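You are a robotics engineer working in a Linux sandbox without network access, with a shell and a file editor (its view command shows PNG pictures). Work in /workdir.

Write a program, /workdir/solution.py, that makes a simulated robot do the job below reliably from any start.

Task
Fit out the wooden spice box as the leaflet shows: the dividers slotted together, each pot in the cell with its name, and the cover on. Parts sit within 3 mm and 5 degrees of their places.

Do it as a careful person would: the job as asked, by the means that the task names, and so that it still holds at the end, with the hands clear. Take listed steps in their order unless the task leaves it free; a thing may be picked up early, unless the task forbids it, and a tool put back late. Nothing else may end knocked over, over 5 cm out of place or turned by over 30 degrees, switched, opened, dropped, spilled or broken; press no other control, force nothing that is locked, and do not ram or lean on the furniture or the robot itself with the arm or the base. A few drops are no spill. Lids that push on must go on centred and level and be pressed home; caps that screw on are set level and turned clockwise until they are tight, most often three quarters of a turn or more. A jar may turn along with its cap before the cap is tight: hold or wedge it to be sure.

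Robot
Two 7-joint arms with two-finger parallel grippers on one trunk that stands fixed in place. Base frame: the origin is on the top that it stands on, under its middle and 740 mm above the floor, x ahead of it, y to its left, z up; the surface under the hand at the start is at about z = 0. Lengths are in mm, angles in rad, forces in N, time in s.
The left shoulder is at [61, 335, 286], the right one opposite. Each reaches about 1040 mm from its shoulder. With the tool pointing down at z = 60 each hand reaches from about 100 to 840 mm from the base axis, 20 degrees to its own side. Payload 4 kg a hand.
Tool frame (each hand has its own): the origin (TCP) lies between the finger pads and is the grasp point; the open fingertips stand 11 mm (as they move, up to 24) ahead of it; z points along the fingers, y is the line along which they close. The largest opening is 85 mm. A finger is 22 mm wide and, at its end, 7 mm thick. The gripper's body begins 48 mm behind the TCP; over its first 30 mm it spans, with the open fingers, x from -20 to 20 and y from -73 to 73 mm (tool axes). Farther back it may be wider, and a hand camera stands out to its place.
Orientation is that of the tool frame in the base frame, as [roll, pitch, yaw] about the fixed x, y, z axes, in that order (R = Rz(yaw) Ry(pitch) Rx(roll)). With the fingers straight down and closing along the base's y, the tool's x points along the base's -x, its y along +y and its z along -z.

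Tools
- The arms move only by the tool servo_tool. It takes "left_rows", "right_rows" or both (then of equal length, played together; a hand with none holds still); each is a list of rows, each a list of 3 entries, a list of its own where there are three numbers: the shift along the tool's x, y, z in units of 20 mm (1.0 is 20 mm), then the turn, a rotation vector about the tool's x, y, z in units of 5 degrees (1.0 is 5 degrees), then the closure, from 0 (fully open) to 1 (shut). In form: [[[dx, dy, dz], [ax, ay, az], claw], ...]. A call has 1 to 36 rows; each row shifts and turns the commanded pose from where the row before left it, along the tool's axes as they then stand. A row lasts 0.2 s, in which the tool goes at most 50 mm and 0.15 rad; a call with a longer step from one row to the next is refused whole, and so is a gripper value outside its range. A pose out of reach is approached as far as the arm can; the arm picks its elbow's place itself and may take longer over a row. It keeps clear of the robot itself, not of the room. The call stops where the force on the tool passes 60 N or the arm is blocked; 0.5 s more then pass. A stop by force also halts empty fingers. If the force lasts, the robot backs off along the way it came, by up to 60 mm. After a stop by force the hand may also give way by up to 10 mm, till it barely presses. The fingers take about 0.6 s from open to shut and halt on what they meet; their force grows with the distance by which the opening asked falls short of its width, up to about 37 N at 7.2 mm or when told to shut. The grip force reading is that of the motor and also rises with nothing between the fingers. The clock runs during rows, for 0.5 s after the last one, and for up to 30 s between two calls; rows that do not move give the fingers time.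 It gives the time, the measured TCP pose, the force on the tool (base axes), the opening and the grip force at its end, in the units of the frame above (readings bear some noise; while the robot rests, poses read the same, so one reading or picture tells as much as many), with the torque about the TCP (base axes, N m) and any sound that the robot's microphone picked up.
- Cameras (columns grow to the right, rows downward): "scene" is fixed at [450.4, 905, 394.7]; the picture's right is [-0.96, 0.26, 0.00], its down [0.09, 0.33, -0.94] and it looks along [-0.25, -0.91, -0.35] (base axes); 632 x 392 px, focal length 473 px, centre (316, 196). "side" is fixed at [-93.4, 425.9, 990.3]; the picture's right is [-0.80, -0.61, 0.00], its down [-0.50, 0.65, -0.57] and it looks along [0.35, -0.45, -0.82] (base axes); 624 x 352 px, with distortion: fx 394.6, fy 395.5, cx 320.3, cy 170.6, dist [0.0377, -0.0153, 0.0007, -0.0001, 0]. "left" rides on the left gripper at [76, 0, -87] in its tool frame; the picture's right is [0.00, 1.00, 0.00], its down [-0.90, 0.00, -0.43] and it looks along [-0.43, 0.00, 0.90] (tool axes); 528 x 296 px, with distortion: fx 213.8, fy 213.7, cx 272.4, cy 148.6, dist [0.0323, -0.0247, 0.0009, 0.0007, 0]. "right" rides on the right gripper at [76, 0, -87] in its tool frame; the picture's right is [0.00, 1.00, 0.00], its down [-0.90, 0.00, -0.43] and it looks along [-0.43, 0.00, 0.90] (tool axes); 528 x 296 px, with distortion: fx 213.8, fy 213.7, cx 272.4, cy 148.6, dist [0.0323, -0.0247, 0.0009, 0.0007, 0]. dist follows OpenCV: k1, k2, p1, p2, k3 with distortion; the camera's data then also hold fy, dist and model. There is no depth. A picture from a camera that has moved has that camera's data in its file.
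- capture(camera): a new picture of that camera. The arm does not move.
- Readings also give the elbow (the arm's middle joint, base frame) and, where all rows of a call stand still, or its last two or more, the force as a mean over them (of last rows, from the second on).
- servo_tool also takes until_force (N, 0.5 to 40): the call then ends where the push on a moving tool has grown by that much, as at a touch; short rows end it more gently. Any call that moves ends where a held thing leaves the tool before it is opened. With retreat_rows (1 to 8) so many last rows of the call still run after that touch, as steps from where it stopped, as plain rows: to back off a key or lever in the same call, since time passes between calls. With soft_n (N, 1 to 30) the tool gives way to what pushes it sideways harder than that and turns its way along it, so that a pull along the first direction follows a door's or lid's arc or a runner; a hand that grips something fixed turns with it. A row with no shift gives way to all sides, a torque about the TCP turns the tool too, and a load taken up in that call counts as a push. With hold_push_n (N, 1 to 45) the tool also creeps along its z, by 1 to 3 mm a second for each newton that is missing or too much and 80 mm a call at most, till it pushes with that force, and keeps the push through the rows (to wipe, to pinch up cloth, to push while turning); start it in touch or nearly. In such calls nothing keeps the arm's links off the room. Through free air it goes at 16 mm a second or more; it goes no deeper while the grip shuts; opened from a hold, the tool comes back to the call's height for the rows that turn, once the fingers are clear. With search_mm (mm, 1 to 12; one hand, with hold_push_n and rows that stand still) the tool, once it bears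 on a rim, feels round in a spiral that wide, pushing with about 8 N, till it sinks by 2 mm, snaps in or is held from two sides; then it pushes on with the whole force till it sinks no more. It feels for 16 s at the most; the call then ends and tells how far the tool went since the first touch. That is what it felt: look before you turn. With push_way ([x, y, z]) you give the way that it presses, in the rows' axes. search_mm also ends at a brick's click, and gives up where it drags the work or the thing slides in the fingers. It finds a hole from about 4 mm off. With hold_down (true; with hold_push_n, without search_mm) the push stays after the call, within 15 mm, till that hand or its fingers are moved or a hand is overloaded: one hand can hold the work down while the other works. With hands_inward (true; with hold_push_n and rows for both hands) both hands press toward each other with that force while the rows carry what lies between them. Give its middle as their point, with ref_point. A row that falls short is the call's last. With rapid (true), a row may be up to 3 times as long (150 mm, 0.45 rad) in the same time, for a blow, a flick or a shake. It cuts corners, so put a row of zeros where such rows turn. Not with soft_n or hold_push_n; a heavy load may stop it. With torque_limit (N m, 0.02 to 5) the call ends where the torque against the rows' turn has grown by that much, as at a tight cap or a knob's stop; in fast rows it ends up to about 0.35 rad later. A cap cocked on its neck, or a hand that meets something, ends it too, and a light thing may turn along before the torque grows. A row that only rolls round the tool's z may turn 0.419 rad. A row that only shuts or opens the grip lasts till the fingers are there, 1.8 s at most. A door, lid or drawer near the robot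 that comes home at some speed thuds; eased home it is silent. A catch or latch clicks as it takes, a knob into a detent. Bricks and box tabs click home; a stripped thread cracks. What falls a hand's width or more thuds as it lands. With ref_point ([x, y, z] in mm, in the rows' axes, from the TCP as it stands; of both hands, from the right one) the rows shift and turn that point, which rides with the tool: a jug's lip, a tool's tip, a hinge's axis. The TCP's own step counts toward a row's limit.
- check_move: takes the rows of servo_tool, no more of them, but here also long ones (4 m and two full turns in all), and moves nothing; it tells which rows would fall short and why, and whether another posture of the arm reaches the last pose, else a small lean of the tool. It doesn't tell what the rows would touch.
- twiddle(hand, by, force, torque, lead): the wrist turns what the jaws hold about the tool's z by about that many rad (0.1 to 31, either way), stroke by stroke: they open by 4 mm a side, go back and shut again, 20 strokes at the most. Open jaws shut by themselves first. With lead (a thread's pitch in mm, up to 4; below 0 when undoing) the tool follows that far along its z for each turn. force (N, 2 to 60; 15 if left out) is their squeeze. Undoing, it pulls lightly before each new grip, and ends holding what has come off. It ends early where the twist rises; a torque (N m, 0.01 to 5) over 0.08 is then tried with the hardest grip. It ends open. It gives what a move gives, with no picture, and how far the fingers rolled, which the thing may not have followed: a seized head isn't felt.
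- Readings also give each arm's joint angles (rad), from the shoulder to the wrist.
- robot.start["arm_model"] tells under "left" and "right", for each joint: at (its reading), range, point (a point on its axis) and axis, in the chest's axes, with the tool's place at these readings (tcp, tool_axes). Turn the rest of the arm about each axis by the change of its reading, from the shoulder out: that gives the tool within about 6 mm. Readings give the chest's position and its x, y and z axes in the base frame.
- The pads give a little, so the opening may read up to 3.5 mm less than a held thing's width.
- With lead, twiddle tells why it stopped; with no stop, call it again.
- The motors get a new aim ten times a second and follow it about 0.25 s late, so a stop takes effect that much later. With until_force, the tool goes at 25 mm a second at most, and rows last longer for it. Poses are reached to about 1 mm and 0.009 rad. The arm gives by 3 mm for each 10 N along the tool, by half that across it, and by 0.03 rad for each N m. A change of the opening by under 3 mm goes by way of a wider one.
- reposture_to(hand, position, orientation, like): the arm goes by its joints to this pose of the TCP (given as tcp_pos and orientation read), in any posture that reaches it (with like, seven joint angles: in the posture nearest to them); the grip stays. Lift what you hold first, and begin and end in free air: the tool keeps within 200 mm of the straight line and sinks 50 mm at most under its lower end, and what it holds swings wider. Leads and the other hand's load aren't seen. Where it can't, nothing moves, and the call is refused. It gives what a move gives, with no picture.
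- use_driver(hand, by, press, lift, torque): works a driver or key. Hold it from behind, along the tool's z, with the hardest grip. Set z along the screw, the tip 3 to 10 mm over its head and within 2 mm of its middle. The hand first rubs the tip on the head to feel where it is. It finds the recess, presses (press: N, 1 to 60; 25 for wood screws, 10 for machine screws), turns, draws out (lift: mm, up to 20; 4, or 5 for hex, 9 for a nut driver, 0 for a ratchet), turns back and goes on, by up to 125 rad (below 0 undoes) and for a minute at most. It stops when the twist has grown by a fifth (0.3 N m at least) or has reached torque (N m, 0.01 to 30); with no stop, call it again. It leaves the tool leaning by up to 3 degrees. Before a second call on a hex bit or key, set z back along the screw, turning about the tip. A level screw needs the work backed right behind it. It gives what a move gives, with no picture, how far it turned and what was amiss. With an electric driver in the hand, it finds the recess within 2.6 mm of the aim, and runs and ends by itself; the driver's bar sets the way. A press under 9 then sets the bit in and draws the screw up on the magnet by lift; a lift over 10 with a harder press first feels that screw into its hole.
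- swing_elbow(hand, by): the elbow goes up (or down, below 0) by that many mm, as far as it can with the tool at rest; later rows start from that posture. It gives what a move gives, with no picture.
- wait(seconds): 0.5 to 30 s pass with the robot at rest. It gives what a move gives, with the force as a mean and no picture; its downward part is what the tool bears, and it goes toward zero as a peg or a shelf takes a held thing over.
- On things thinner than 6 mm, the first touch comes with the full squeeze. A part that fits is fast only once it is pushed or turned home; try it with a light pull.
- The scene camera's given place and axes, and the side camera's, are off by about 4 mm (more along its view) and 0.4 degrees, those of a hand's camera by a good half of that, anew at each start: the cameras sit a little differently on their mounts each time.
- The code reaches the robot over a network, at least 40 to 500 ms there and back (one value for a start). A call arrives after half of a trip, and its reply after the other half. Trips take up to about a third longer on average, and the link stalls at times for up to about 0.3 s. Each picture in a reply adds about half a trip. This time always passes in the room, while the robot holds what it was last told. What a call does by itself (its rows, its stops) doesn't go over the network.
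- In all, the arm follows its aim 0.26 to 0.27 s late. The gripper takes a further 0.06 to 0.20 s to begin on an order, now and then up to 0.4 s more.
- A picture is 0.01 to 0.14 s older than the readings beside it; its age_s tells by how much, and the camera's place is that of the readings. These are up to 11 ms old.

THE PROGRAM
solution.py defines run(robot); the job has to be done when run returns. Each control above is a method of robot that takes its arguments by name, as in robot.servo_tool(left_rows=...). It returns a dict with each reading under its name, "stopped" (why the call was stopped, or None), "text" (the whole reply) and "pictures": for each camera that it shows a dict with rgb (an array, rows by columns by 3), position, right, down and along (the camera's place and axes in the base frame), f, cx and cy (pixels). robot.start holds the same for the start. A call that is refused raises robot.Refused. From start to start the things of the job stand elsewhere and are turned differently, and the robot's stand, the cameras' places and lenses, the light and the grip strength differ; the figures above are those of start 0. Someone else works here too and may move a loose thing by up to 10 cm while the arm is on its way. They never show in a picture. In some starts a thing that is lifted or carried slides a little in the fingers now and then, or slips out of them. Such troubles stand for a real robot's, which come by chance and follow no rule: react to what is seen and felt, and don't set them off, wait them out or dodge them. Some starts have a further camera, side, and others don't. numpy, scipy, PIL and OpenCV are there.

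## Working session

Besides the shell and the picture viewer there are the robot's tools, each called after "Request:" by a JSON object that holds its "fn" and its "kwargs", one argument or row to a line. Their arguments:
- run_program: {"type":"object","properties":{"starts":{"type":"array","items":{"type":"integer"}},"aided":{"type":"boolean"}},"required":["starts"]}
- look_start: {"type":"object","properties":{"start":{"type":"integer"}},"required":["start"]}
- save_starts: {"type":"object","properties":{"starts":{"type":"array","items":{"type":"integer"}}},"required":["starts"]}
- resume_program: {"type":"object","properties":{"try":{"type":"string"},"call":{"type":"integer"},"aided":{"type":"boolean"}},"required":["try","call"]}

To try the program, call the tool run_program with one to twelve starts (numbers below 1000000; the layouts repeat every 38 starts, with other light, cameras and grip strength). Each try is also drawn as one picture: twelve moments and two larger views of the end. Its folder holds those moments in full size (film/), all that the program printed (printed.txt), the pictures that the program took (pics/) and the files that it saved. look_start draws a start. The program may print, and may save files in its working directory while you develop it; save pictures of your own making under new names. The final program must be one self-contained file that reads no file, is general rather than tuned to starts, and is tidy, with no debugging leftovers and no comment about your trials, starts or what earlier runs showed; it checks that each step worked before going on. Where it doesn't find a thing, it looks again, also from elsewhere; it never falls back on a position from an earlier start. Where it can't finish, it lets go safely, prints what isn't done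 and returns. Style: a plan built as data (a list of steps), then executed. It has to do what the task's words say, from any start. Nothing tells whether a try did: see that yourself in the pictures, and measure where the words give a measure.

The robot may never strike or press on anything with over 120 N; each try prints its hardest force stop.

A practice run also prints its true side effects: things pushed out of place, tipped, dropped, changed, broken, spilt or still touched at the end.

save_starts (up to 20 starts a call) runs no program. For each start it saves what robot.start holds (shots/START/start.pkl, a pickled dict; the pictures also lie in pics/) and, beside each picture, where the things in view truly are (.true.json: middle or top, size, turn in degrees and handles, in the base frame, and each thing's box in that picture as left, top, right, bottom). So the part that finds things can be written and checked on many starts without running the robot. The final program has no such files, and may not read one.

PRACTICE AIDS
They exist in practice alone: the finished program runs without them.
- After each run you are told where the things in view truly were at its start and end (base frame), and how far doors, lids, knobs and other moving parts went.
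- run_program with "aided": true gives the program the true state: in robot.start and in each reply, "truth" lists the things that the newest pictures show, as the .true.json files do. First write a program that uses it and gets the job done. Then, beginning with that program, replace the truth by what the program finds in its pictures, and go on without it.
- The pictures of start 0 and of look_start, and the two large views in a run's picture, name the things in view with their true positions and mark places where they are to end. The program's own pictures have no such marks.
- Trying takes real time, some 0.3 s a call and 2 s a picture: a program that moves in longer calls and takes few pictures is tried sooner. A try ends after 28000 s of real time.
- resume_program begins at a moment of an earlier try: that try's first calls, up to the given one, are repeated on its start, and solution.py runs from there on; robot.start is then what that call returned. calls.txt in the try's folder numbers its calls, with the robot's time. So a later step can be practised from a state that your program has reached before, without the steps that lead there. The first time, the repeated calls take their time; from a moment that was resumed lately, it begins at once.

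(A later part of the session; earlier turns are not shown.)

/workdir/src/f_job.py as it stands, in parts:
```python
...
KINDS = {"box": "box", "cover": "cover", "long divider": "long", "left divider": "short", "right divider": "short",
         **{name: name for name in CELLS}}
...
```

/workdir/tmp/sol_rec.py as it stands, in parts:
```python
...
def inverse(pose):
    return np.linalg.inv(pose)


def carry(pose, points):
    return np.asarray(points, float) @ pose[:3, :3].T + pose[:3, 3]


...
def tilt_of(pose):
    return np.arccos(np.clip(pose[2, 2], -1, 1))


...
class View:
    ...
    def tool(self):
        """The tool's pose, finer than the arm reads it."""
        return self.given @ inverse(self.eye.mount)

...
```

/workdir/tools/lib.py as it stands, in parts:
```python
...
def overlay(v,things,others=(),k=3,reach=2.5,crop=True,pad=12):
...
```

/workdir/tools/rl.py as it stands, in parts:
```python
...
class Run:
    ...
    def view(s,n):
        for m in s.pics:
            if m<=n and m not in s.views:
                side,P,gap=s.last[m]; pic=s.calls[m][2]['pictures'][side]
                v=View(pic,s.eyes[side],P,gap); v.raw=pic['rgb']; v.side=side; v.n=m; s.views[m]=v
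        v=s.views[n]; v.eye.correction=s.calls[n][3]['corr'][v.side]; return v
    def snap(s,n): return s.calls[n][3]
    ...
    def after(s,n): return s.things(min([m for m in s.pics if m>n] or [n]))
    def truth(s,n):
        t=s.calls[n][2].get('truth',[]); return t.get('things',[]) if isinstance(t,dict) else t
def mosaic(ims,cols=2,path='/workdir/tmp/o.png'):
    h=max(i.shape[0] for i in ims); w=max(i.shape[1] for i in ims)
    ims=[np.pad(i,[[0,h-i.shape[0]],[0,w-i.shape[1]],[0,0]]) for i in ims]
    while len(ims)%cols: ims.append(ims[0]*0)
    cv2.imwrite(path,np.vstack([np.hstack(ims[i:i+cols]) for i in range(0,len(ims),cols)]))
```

```bash
cd /workdir; grep -n "right divider" runs/017_start13/trace.txt | head -8 | cut -c1-200; awk '/plan right divider/{f=1} f' runs/017_start13/trace.txt | sed -E 's/ J \[[^]]*\]//; s/  +/ /g' | cut -c1-170 | sed -n 1,110p
```

```text
76:        right divider [222.  392.   37.6  84.    0. ]
186:    plan right divider left tool [225.  420.4  46.9] lean 30 (0.0s)
189:    refine right divider 0.41 [226.4 392.9  37.6  86.6   0. ] (0.0s)
190:    refine right divider 0.17 [247.6 401.5  37.6 121.4   0. ] (0.0s)
191:   ! locate Lost the right divider is not where it was
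194:    refine right divider 0.71 [221.6 394.5  37.6  91.2   0. ] (0.0s)
195:    refine right divider 0.73 [221.6 394.6  37.6  91.3   0. ] (0.0s)
196:    locate right divider [221.6 394.6  37.6  91.3   0. ] (0.2s)
 plan right divider left tool [225. 420.4 46.9] lean 30 (0.0s)
#110 242s pick_up>go>go l[21] [228.6 469.9 131.1] F [0.2 0.1 0.9] gap 14.8 
#111 242s PIC left carry_out>put>pick_up
 refine right divider 0.41 [226.4 392.9 37.6 86.6 0. ] (0.0s)
 refine right divider 0.17 [247.6 401.5 37.6 121.4 0. ] (0.0s)
 ! locate Lost the right divider is not where it was
#112 247s look_at>go>go l[16] [301.5 361.7 227.6] F [0.1 0. 0.2] gap 14.8 
#113 247s PIC left find>look_again>look_at
 refine right divider 0.71 [221.6 394.5 37.6 91.2 0. ] (0.0s)
 refine right divider 0.73 [221.6 394.6 37.6 91.3 0. ] (0.0s)
 locate right divider [221.6 394.6 37.6 91.3 0. ] (0.2s)
 plan right divider left tool [220.9 423.1 46.9] lean 30 (0.1s)
#114 252s pick_up>go>go l[17] [220.1 473.8 133.9] F [ 0.3 0.2 -0.3] gap 14.8 
#115 252s PIC left carry_out>put>pick_up
 refine right divider 0.98 [223.1 393.8 37.6 91.3 0. ] (0.0s)
 refine right divider 0.98 [223.1 393.8 37.6 91.3 0. ] (0.0s)
 locate right divider [223.1 393.8 37.6 91.3 0. ] (0.2s)
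 plan right divider left tool [222.4 422.4 46.9] lean 30 (0.1s)
#116 255s put>pick_up>slide l[5] [221.4 436.7 71.5] F [0.3 0.4 0.1] gap 14.8 
#117 255s PIC left carry_out>put>pick_up
 refine right divider 0.93 [223. 393.7 37.6 91.4 0. ] (0.0s)
#118 258s carry_out>put>pick_up l[9] [222.8 421.7 46.7] F [ 0.8 -0.7 -0.4] gap 14.8 
#119 258s PIC left carry_out>put>pick_up
 refine right divider 0.83 [223.1 393.4 37.6 91.3 0. ] (0.0s)
#120 260s put>pick_up>set_opening l[1] [222.8 421.8 46.8] F [-1. 0.5 -0.1] gap 4.0 
#121 262s put>pick_up>step l[5] [223.2 422.5 75.4] F [0.2 0.1 1.1] gap 4.0 
#122 266s approach>go>go l[19] [ 215.4 -111.4 135.5] F [ 0.1 0.7 -1. ] gap 4.0 
#123 266s PIC left put>set_in>approach
 check_hold grip [ -23. 0.1 29.9 -46.9 -0. -173.7] (0.1s)
 refine box 0.89 [183.7 -79. -0. -89.8 0. ] (0.4s)
 locate box [183.7 -79. -0. -89.8 0. ] (0.4s)
#124 269s set_in>approach>slide l[4] [ 217.9 -109.7 103.3] F [ 0.4 -0.6 -0.4] gap 4.0 
#125 272s put>set_in>approach l[11] [ 217.8 -111.5 81.6] F [ 0.1 0.2 -0.7] gap 4.0 
#126 272s PIC left put>set_in>line_up
 check_hold grip [ -25.9 0.2 18.9 -8.4 -0. -179.5] (0.1s)
 refine box 0.68 [183.2 -80.1 -0. -89.8 0. ] (0.3s)
 line_up height None err [ 2.4 0.4 44.6 -0.2 24.8 -0.4] (0.4s)
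#127 274s put>set_in>step l[5] [ 218.7 -112.1 126.5] F [-0.2 0.9 -0.7] gap 4.0 
#128 277s approach>go>go l[7] [ 210.1 -109.8 142.2] F [-0.7 0.1 -0.4] gap 4.0 
#129 277s PIC left put>set_in>approach
 check_hold grip [ -26. 0.3 18.9 -8.5 -0.1 -179.5] (0.0s)
 refine box 0.85 [184. -79.4 -0. -89.8 0. ] (0.3s)
 locate box [184. -79.4 -0. -89.8 0. ] (0.3s)
#130 279s set_in>approach>slide l[4] [ 211.7 -112.1 107.2] F [ 0.5 -0.4 -0.2] gap 4.0 
#131 282s put>set_in>approach l[11] [ 211.9 -111.5 84.1] F [ 0.3 0.7 -0.2] gap 4.0 
#132 282s PIC left put>set_in>line_up
 check_hold grip [ -25.9 0.3 18.9 -8.6 -0.1 -179.5] (0.1s)
 refine box 0.90 [183.6 -79.3 -0. -89.8 0. ] (0.2s)
#133 284s set_in>line_up>step l[2] [ 211.9 -111.6 83. ] F [ 0.8 0.1 -1.3] gap 4.0 
#134 284s PIC left put>set_in>line_up
 check_hold grip [ -25.9 0.2 18.9 -8.7 -0.1 -179.5] (0.1s)
 refine box 0.89 [183.9 -79.5 -0. -89.8 0. ] (0.3s)
 line_up height 32.6 err [ 0.2 -0.4 32.6 0. 0.1 0.2] (0.9s)
#135 286s set_in>lower>step l[3] [ 212. -111.7 83.1] F [ 0.1 -0.2 -0.9] gap 4.0 
#136 289s set_in>lower>step l[7] [ 211.1 -110.7 76.7] F [-0.4 0. -0.5] gap 4.0 
#137 290s set_in>lower>step l[5] [ 211.7 -112.4 75.4] F [0.8 0.8 3.7] gap 4.0 
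 lower False (0.0s)
#138 292s put>set_in>step l[5] [ 211.3 -112.1 82. ] F [ 0.6 -0.3 0.2] gap 4.0 
#139 292s PIC left put>set_in>line_up
 check_hold grip [ -25.9 0.2 18.9 -8.9 -0. -179.5] (0.1s)
 refine box 0.88 [183.8 -79.9 0. -89.8 0. ] (0.2s)
#140 294s set_in>line_up>step l[2] [ 212.3 -110.1 83.1] F [-0.1 0.7 0.6] gap 4.0 
#141 294s PIC left put>set_in>line_up
 check_hold grip [ -26. 0.2 18.9 -9. -0. -179.5] (0.1s)
 refine box 0.89 [183.9 -79.7 0. -89.8 0. ] (0.3s)
#142 296s set_in>line_up>step l[2] [ 212. -111.3 83. ] F [-0.4 -0.2 0. ] gap 4.0 
#143 296s PIC left put>set_in>line_up
 check_hold grip [ -26. 0.2 18.9 -9.1 -0. -179.5] (0.1s)
 refine box 0.89 [183.8 -79.3 0. -89.8 0. ] (0.2s)
 line_up height 32.4 err [ 0.2 0.2 32.4 0.1 -0.1 0.2] (1.2s)
#144 298s set_in>lower>step l[3] [ 212. -111.3 83. ] F [ 0.3 -0.5 -0.3] gap 4.0 
#145 300s set_in>lower>step l[6] [ 212.2 -111.1 76.6] F [ 0.3 -0.2 0. ] gap 4.0 
#146 302s set_in>lower>step l[5] [ 212.7 -111.5 75.3] F [0.5 0.8 4. ] gap 4.0 
 lower False (0.0s)
#147 304s put>set_in>step l[5] [ 212.2 -112.4 82.8] F [-1. -0.5 0.2] gap 4.0 
#148 304s PIC left put>set_in>line_up
 check_hold grip [ -26. 0.2 18.9 -9.2 0. -179.5] (0.1s)
 refine box 0.89 [184. -79.4 0. -89.8 0. ] (0.3s)
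#149 306s set_in>line_up>step l[2] [ 213.4 -111. 83.4] F [-0.1 0.3 -0.1] gap 4.0 
#150 306s PIC left put>set_in>line_up
 check_hold grip [ -25.7 0.2 18.9 -9.4 0. -179.5] (0.1s)
 refine box 0.90 [183.8 -79.3 0. -89.8 0. ] (0.2s)
#151 308s set_in>line_up>step l[2] [ 212.2 -111. 83.2] F [ 0.1 0. -0.1] gap 4.0 
#152 308s PIC left put>set_in>line_up
 check_hold grip [ -25.9 0.1 18.8 -9.4 0.1 -179.5] (0.0s)
 refine box 0.89 [184. -79.7 0. -89.8 0. ] (0.2s)
 line_up height 33.2 err [-0.5 0.4 33.2 0.2 0.1 0.2] (1.1s)
#153 310s set_in>lower>step l[3] [ 212.2 -110.9 83.2] F [-0.1 0.1 0.1] gap 4.0 
#154 312s set_in>lower>step l[7] [ 211.3 -110.7 76.9] F [-0.3 0.6 0.2] gap 4.0 
#155 314s set_in>lower>step l[6] [ 211.9 -111.7 74.8] F [-0.4 0.5 4.6] gap 4.0 
 lower False (0.0s)
#156 316s put>set_in>step l[5] [ 211.6 -111.2 81.5] F [-0.2 0.1 0.8] gap 4.0 
#157 316s PIC left put>set_in>line_up
 check_hold grip [ -25.9 0.1 18.8 -9.5 0.1 -179.5] (0.0s)
 refine box 0.89 [183.7 -79.7 0. -89.8 0. ] (0.2s)
 line_up height 31.4 err [ 0.5 0.2 31.4 0.2 0.1 0.2] (0.3s)
#158 318s set_in>lower>step l[3] [ 211.6 -111.1 81.4] F [-0.2 -0.6 -1.7] gap 4.0 
#159 320s set_in>lower>step l[6] [ 211.8 -111.5 77.3] F [ 1.1 -0.6 0.6] gap 4.0 
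#160 322s set_in>lower>step l[6] [ 212.2 -110.8 75. ] F [1. 0.6 2.1] gap 4.0 
 lower False (0.0s)
#161 324s put>set_in>step l[5] [ 211.4 -110.7 79.4] F [-0.6 -0.3 -0.6] gap 4.0 
#162 324s PIC left put>set_in>line_up
 check_hold grip [ -25.9 0.1 18.8 -9.6 0.2 -179.5] (0.1s)
 refine box 0.90 [183.8 -79.3 0. -89.8 0. ] (0.3s)
 line_up height 29.5 err [-0.3 -0.1 29.5 0.2 0. 0.3] (0.5s)
#163 326s set_in>lower>step l[3] [ 211.4 -110.7 79.2] F [ 0.1 -0.3 -0.6] gap 4.0 
#164 328s set_in>lower>step l[5] [ 211.5 -110.9 78. ] F [0.2 0. 0.1] gap 4.0 
#165 330s set_in>lower>step l[6] [ 212.3 -111.6 74.5] F [ 0.6 -0.1 3.9] gap 4.0 
 lower False (0.0s)
#166 332s put>set_in>step l[5] [ 211.6 -111. 76.8] F [ 0.4 0. -0.2] gap 4.0 
```

```bash
cd /workdir; awk '/plan right divider/{f=1} f' runs/017_start13/trace.txt | sed -E 's/ J \[[^]]*\]//; s/  +/ /g' | grep -v "PIC\|refine box\|step l\[3\]" | cut -c1-130 | sed -n 85,150p; grep calibrated runs/017_start13/trace.txt; cd tools; python3 - <<'E'
from rl import *
r=Run('017_start13'); ims=[]
for n in (123,126,134,152):
    v=r.view(n); th=r.after(n)
    ims.append(overlay(v,[th['right divider'],th['box']],[th['long divider'],th['left divider']],k=2,crop=False)[:,160:900])
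mosaic(ims,2)
E
```

```text
 check_hold grip [ -25.9 0.1 18.7 -10.1 0.3 -179.5] (0.1s)
#177 346s set_in>line_up>step l[2] [ 212.2 -112. 82.8] F [-0.1 0.2 -0.2] gap 4.0 
 check_hold grip [ -25.9 0. 18.7 -10.2 0.3 -179.5] (0.0s)
#179 348s set_in>line_up>step l[2] [ 213.6 -110.7 83.7] F [-0.2 0.1 -0.3] gap 4.0 
 check_hold grip [ -25.8 0.1 18.7 -10.3 0.3 -179.4] (0.0s)
 line_up height 34.1 err [ 0.4 0.5 34.1 -0.1 0.1 0.2] (1.0s)
#182 352s set_in>lower>step l[7] [ 214.7 -111.3 76.9] F [0.3 0.8 0.8] gap 4.0 
#183 354s set_in>lower>step l[6] [ 215. -110.8 74. ] F [ 0.5 -0.4 2.6] gap 4.0 
#184 356s set_in>lower>step l[9] [ 215.5 -111.4 68.4] F [-0.5 0.2 -0.2] gap 4.0 STOP stopped in row 6 (left hand): the force on th
#185 359s set_in>lower>step l[24] [ 215.2 -111.2 67.1] F [-1.4 -1.2 1.3] gap 4.0 STOP stopped in row 9 (left hand): the force on t
 lower False (0.0s)
#186 361s put>set_in>step l[5] [ 214.4 -110.9 84.3] F [ 0.1 -0.4 -0.6] gap 4.0 
 check_hold grip [ -25.8 0. 18.7 -10.5 0.4 -179.5] (0.1s)
#188 363s set_in>line_up>step l[2] [ 210.5 -110.3 82.2] F [ 0.6 0.3 -0.9] gap 4.0 
 check_hold grip [ -24.1 -0. 18.9 -10.8 0.4 -179.5] (0.1s)
#190 365s set_in>line_up>step l[2] [ 208.5 -111.8 83.4] F [ 0. -0.1 -0.3] gap 4.0 
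 check_hold grip [ -24. -0. 18.9 -11. 0.4 -179.5] (0.0s)
 line_up height 33.2 err [-0.2 0. 33.2 0.1 0.1 -0.2] (1.3s)
#193 369s set_in>lower>step l[7] [ 209.2 -111.7 76.9] F [-0.7 0.4 -0.4] gap 4.0 
#194 371s set_in>lower>step l[6] [ 207.3 -112. 73.4] F [-0.3 0.1 -0.7] gap 4.0 
#195 373s set_in>lower>step l[9] [ 209.2 -113. 64. ] F [-0.2 0.4 1.4] gap 4.0 STOP stopped in row 8 (left hand): the force on the 
#196 375s set_in>lower>step l[19] [ 209.4 -112.1 63.9] F [-0.4 0. 0.4] gap 4.0 STOP stopped in row 5 (left hand): the force on the
 lower False (0.0s)
#197 377s put>set_in>step l[5] [ 208.7 -112.1 84.7] F [ 0.4 -0.4 -0.1] gap 4.0 
#198 378s carry_out>recover>step l[1] [ 208.7 -112. 84.5] F [-0.3 0.4 0.3] gap 4.0 
#199 380s carry_out>recover>step l[7] [ 209.8 -112.5 124.7] F [ 1.2 -0.8 -0.6] gap 4.0 
#200 386s set_aside>go>go l[22] [216.6 420. 137.3] F [-0.5 0.2 0. ] gap 4.0 
 check_hold grip [ -23.2 -0. 19. -11.2 0.4 -179.4] (0.0s)
#202 388s recover>set_aside>slide l[3] [224.2 417.7 123.6] F [0.6 0.5 0. ] gap 4.0 
#203 395s recover>set_aside>step l[12] [226.7 420.3 83.4] F [-0.2 -0.1 0.3] gap 4.0 
#204 397s recover>set_aside>step l[16] [228.1 420.5 76.7] F [ 0.1 -0.5 0.8] gap 4.0 STOP stopped in row 7 (left hand): the force o
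#205 398s set_aside>let_go>set_opening l[1] [228.1 421.4 75.5] F [-0.1 0.7 -0.4] gap 14.6 
#206 400s recover>set_aside>let_go l[5] [228.1 424.8 138.3] F [-0.3 0.4 -0.4] gap 14.6 
 plan right divider left tool [228.2 419.8 70.3] lean 21 (0.1s)
#207 402s pick_up>go>go l[4] [227. 454.1 164.2] F [-0.7 0.4 -0.4] gap 14.6 
#208 406s pick_up>go>go l[0] [227.3 453.8 164.8] F [ 0.7 0.8 -0.7] gap 14.6 
 refine right divider 0.76 [228.3 395.8 61. 91.5 0.8] (0.0s)
 refine right divider 0.90 [227.7 409.6 61. 91.6 0. ] (0.0s)
 locate right divider [227.7 409.6 61. 91.6 0. ] (0.2s)
 plan right divider left tool [227. 434.3 70.5] lean 20 (0.1s)
#210 408s put>pick_up>slide l[5] [226.8 445.1 96.2] F [0.5 0.2 0. ] gap 14.6 
 refine right divider 0.92 [227.6 411. 61. 91.6 0. ] (0.0s)
#212 411s carry_out>put>pick_up l[8] [228.1 435.3 70.3] F [-0.2 -0.3 0.4] gap 14.6 
 refine right divider 0.93 [227.5 411.3 61. 91.4 0. ] (0.0s)
#214 413s put>pick_up>set_opening l[1] [228.2 435.5 70.5] F [ 0.6 -0.3 0.3] gap 3.4 
#215 415s put>pick_up>step l[5] [227.6 434.1 101.7] F [0.4 0.5 0.3] gap 3.4 
#216 423s approach>go>go l[34] [176.6 11.9 130.2] F [-0.6 0. 0.2] gap 3.4 
#217 426s approach>go>go l[11] [ 160.3 -109.4 132.5] F [0.5 0.2 0. ] gap 3.4 
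#218 429s approach>go>go l[0] [ 160. -109.5 132.1] F [ 0.1 1. -0.2] gap 3.3 
 check_hold grip [-20. -1.8 25.3 31.4 -0. 176.7] (0.2s)
 locate box [184.3 -79.4 0. -89.9 0. ] (0.4s)
#220 431s set_in>approach>slide l[3] [ 157.6 -108.3 108.3] F [0.3 0.2 0.2] gap 3.3 
#221 434s put>set_in>approach l[11] [ 157.7 -110.8 83.1] F [ 0. 0.2 -0.5] gap 0.0 STOP stopped in row 11 (left hand): the held thi
#222 436s carry_out>recover>step l[1] [ 157.7 -111. 83.5] F [ 0.1 1.1 -0.6] gap 0.0 
#223 438s carry_out>recover>step l[7] [ 158.7 -111. 125.4] F [-0.9 -1. -1. ] gap 0.0 
 plan right divider left tool [226.9 436.1 70.5] lean 20 (0.1s)
#224 445s pick_up>go>go l[34] [225.3 462.6 162.8] F [0.9 0.1 0.1] gap 14.9 
#225 447s pick_up>go>go l[2] [226.3 471.1 164.5] F [-0.9 -0.7 -1.2] gap 14.9 
 refine right divider 0.18 [228.5 409.3 61. 91.3 0. ] (0.0s)
 refine right divider 0.32 [216.8 408.9 61. 91.2 0. ] (0.0s)
 ! locate Lost the right divider is not where it was
#227 451s look_at>go>go l[14] [309. 409.3 252.6] F [ 0.2 0.1 -0.6] gap 14.9 
 refine right divider 0.19 [228.6 413.3 61. 98.8 0. ] (0.0s)
 refine right divider 0.15 [287.7 394.7 61. 136.1 0. ] (0.0s)
 ! locate Lost the right divider is not where it was
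#229 455s survey>go>go l[14] [302.5 100.5 429.5] F [-0.1 -0.1 0.1] gap 14.9 
    calibrated right [-0.6 -1.4 -0.4  0.2 -0.1 -0.1]
    calibrated left [-2.9 -0.6  1.   0.2  0.1 -0.1]
```

View /workdir/tmp/o.png

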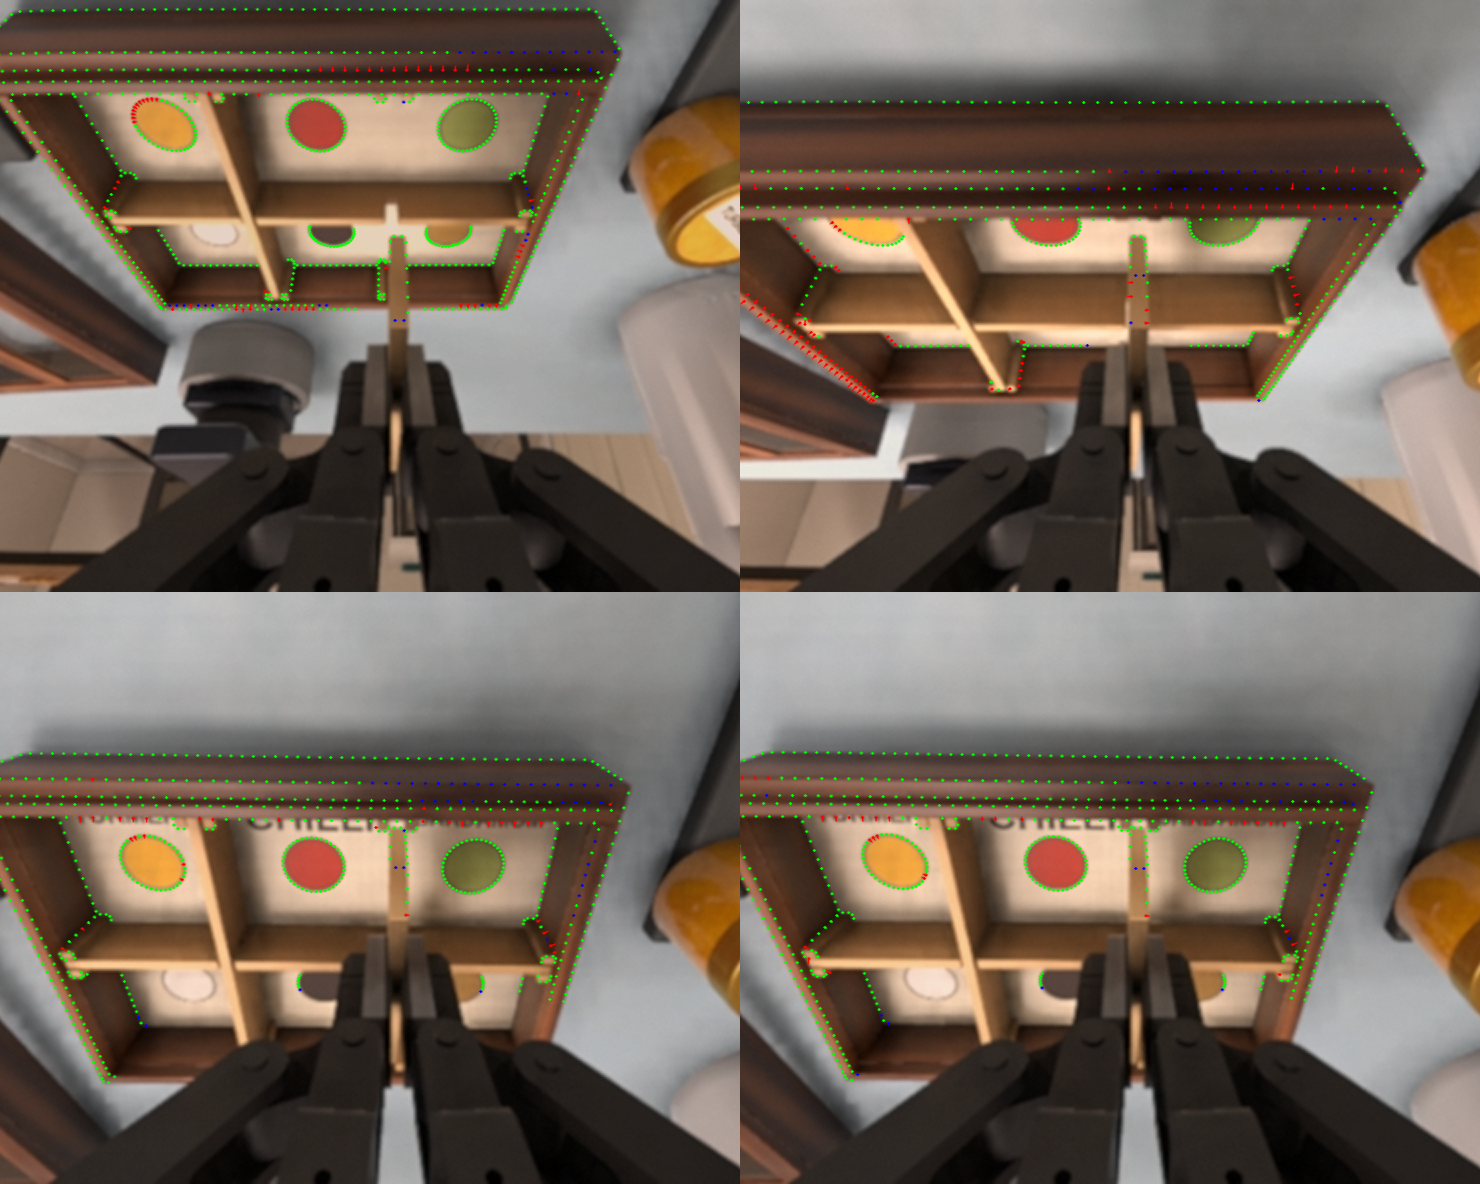

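```bash
cd /workdir/tools; cat > dv.py <<'E'
from rl import *
for name in sys.argv[1:]:
    r=Run(name); last=None
    for n in r.pics:
        sn=r.snap(n)
        if not sn['held'] or 'divider' not in sn['held']: last=None; continue
        v=r.view(n); kind=KINDS[sn['held']]; P=v.tool@sn['grip']; mid=carry(P,[0,0,-12.8])
        T=[t for t in r.truth(n) if t['name']==kind+' divider']
        if not T: continue
        t=min(T,key=lambda t:np.linalg.norm(np.array(t['centre'])-mid))
        c=carry(inverse(v.tool),t['centre']); e=carry(sn['grip'],[0,0,-12.8])
        row='%s #%d %s est %s tilt %.0f | true %s tilt %s'%(name,n,sn['held'][:5],e.round(1),np.degrees(tilt_of(P)),c.round(1),t.get('tilt'))
        if last is None or np.abs(c-last).max()>1.5 or np.abs(e-laste).max()>1.5: print(row); last=c; laste=e
E
python3 dv.py 017_start13 017_start19 013_start13 013_start19 013_start27 013_start6 012_start2 012_start4
```

```text
017_start13 #63 long  est [-13.1  -1.   33.1] tilt 0 | true [-14.6  -0.2  33.8] tilt 0
017_start13 #93 left  est [-17.3   0.6  26.2] tilt 0 | true [-16.5   1.   25.9] tilt 0
017_start13 #96 left  est [-18.    0.3  28.3] tilt 0 | true [-16.5   0.3  25.8] tilt 0
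017_start13 #123 right est [-14.1  -0.1  33.2] tilt 0 | true [-13.5   0.9  32.9] tilt 0
017_start13 #126 right est [-16.6   0.1  40.9] tilt 0 | true [-12.8   0.6  32.9] tilt 0
017_start13 #129 right est [-24.7   0.2  31.6] tilt 0 | true [-13.7   0.1  32.8] tilt 24
017_start13 #187 right est [-24.3   0.   31.4] tilt 0 | true [-14.7   0.1  31.1] tilt 18
017_start13 #191 right est [-22.6  -0.1  31.6] tilt 0 | true [-14.7   0.5  30.2] tilt 17
017_start13 #219 right est [-15.3  -1.3  29.4] tilt 0 | true [-20.3  -1.7  45.5] tilt 7
017_start19 #70 long  est [-18.3   0.5  20.6] tilt 0 | true [-18.   -0.1  20. ] tilt 0
017_start19 #98 left  est [-17.    0.7  24.2] tilt 0 | true [-16.6   0.6  27.4] tilt 4
017_start19 #101 left  est [-17.8   0.2  20.5] tilt 0 | true [-15.9   0.9  29.5] tilt 19
017_start19 #129 left  est [-18.5  -0.2  20.3] tilt 0 | true [-16.2   0.7  27.6] tilt 15
017_start19 #183 left  est [-20.1  -0.4  20.1] tilt 0 | true [-16.8   0.4  28.1] tilt 15
017_start19 #213 left  est [-17.   -0.6  23.8] tilt 0 | true [-18.2  -0.7  26.4] tilt 0
017_start19 #253 right est [-17.3  -0.2  21.1] tilt 0 | true [-16.9   0.3  22.6] tilt 2
013_start13 #137 long  est [-17.8   0.   16.9] tilt 0 | true [-16.8  -0.6  17.3] tilt 0
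013_start13 #161 long  est [-17.    0.2  17.6] tilt 0 | true [-15.6   0.2  16.8] tilt 0
013_start13 #214 long  est [-17.   -1.3  16.1] tilt 0 | true [-16.5  -0.5  16.2] tilt 0
013_start13 #238 long  est [-16.6  -0.3  17.8] tilt 0 | true [-16.1   0.1  17.8] tilt 0
013_start13 #262 long  est [-18.1   0.3  17.1] tilt 0 | true [-17.9   0.4  17.3] tilt 0
013_start13 #315 long  est [-17.9  -0.2  17.8] tilt 0 | true [-17.4   0.3  17.7] tilt 0
013_start13 #339 long  est [-17.8  -0.7  16.5] tilt 0 | true [-25.7  -0.5  22.9] tilt 2
013_start19 #56 long  est [-17.7  -0.6  19.5] tilt 0 | true [-16.4  -0.2  19.8] tilt 0
013_start19 #86 left  est [-17.7  -0.4  25.3] tilt 0 | true [-16.9   0.5  24.9] tilt 0
013_start19 #89 left  est [-17.8  -0.3  25.4] tilt 0 | true [-17.2   0.2  26.7] tilt 2
013_start27 #53 long  est [-16.    0.8  20.7] tilt 0 | true [-14.6  -0.2  25. ] tilt 3
013_start27 #94 left  est [-19.   -1.7  17.6] tilt 0 | true [-18.6  -0.4  19.6] tilt 3
013_start27 #131 right est [-17.8  -0.7  19.7] tilt 0 | true [-17.1  -0.4  19.6] tilt 0
013_start27 #155 right est [-16.7  -0.1  21.6] tilt 0 | true [-16.   -0.6  21.2] tilt 0
013_start27 #181 right est [-17.3   0.4  20.2] tilt 0 | true [-16.2  -0.5  20.6] tilt 0
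013_start27 #219 right est [-13.9   1.4  29.8] tilt 0 | true [-13.3   0.5  29.9] tilt 0
013_start6 #55 long  est [-18.4  -0.9  20.2] tilt 0 | true [-18.6   0.4  19.7] tilt 0
013_start6 #79 left  est [-18.8  -0.3  21. ] tilt 0 | true [-18.7   0.5  20.7] tilt 0
013_start6 #107 right est [-17.8   0.6  21.7] tilt 0 | true [-17.4  -0.4  22.2] tilt 0
012_start2 #53 long  est [-18.1   0.6  20.3] tilt 0 | true [-17.6   0.5  19.6] tilt 0
012_start2 #77 left  est [-16.9  -0.6  20. ] tilt 0 | true [-16.8   0.3  19.3] tilt 0
012_start2 #101 right est [-17.3   0.   20.4] tilt 0 | true [-17.    0.2  19.8] tilt 1
012_start4 #44 long  est [-16.1   0.4  19.8] tilt 0 | true [-14.6   0.1  19.3] tilt 0
012_start4 #47 long  est [-16.1   0.4  19.9] tilt 0 | true [-15.    0.6  23.8] tilt 3
012_start4 #68 left  est [-17.9  -0.5  21.8] tilt 0 | true [-17.7   1.1  21.9] tilt 0
012_start4 #92 right est [-18.6   1.2  19.3] tilt 0 | true [-17.7   0.7  19.5] tilt 0
```

```bash
cd /workdir; grep -n -B4 -A1 "between the fingers\|left the tool\|held thi" runs/017_start19/trace.txt | sed -E 's/ J \[[^]]*\]//; s/  +/ /g' | cut -c1-220 | head -60; for r in 012_start2 012_start4 013_start13 013_start19 013_start27 013_start6 011_start7 010_start7 017_start13; do echo $r; grep "held thi" runs/$r/trace.txt | sed -E 's/ J \[[^]]*\]//; s/  +/ /g' | cut -c1-120; done
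```

```text
90-#53 152s carry_out>put>pick_up l[8] [273.6 505. 45.3] F [ 0.9 -0.8 0.5] gap 15.0 
91-#54 152s PIC left carry_out>put>pick_up
92- refine long divider 0.92 [272.3 488.9 37.6 86.7 0. ] (0.0s)
93-#55 154s put>pick_up>set_opening l[1] [273.7 505.1 45.4] F [-0.5 -0.3 0.7] gap 3.9 
94:#56 156s put>pick_up>step l[5] [273.5 506. 75.5] F [ 0.2 -0.1 -0.5] gap 0.0 STOP stopped in row 5 (left hand): the held thing left the tool; the commanded pose is now the measured one 
95-#57 158s carry_out>recover>step l[1] [273.5 506.1 75.4] F [-0.4 0. -0.6] gap 0.0 
--
409-#236 480s carry_out>put>pick_up l[2] [320.9 504.1 44.1] F [-0.1 0.3 0.6] gap 14.9 
410-#237 480s PIC left carry_out>put>pick_up
411- refine right divider 0.93 [319.6 485.9 37.6 86.5 0. ] (0.0s)
412-#238 482s put>pick_up>set_opening l[1] [321.1 504.1 44.3] F [ 0. -0.1 -0.1] gap 4.0 
413:#239 484s put>pick_up>step l[5] [322.2 503.8 75.8] F [ 0.2 -0.8 0.3] gap 0.0 STOP stopped in row 5 (left hand): the held thing left the tool; the commanded pose is now the measured one 
414-#240 486s carry_out>recover>step l[1] [322.1 503.8 75.6] F [ 0.1 0.4 -0.3] gap 0.0 
--
714-#399 818s carry_out>put>pick_up r[9] [ 224. -133.8 65.5] F [-0.2 0. -0.7] gap 57.8 
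715-#400 818s PIC right carry_out>put>pick_up
716- refine mustard 0.75 [ 223.4 -133.5 12. -97.5 0. ] (0.4s)
717-#401 821s put>pick_up>set_opening r[1] [ 223.9 -134. 65.7] F [ 0. 0.5 -0.3] gap 49.1 
718:#402 824s put>pick_up>step r[5] [ 224.2 -133.3 96. ] F [0.2 0.3 0. ] gap 0.0 STOP stopped in row 5 (right hand): the held thing left the tool; the commanded pose is now the measured one 
719-#403 825s carry_out>recover>step r[1] [ 224.2 -133.3 96. ] F [ 0.3 -0.7 -0.7] gap 0.0 
012_start2
012_start4
013_start13
013_start19
013_start27
013_start6
011_start7
#119 224s reach>go>go l[17] [366.7 331.7 77.2] F [-0.1 0. 0.4] gap 0.0 STOP stopped in row 1 (left hand): the held thing
010_start7
017_start13
#221 434s put>set_in>approach l[11] [ 157.7 -110.8 83.1] F [ 0. 0.2 -0.5] gap 0.0 STOP stopped in row 11 (left hand): thgrep: runs/010_start7/trace.txt: No such file or directory
```

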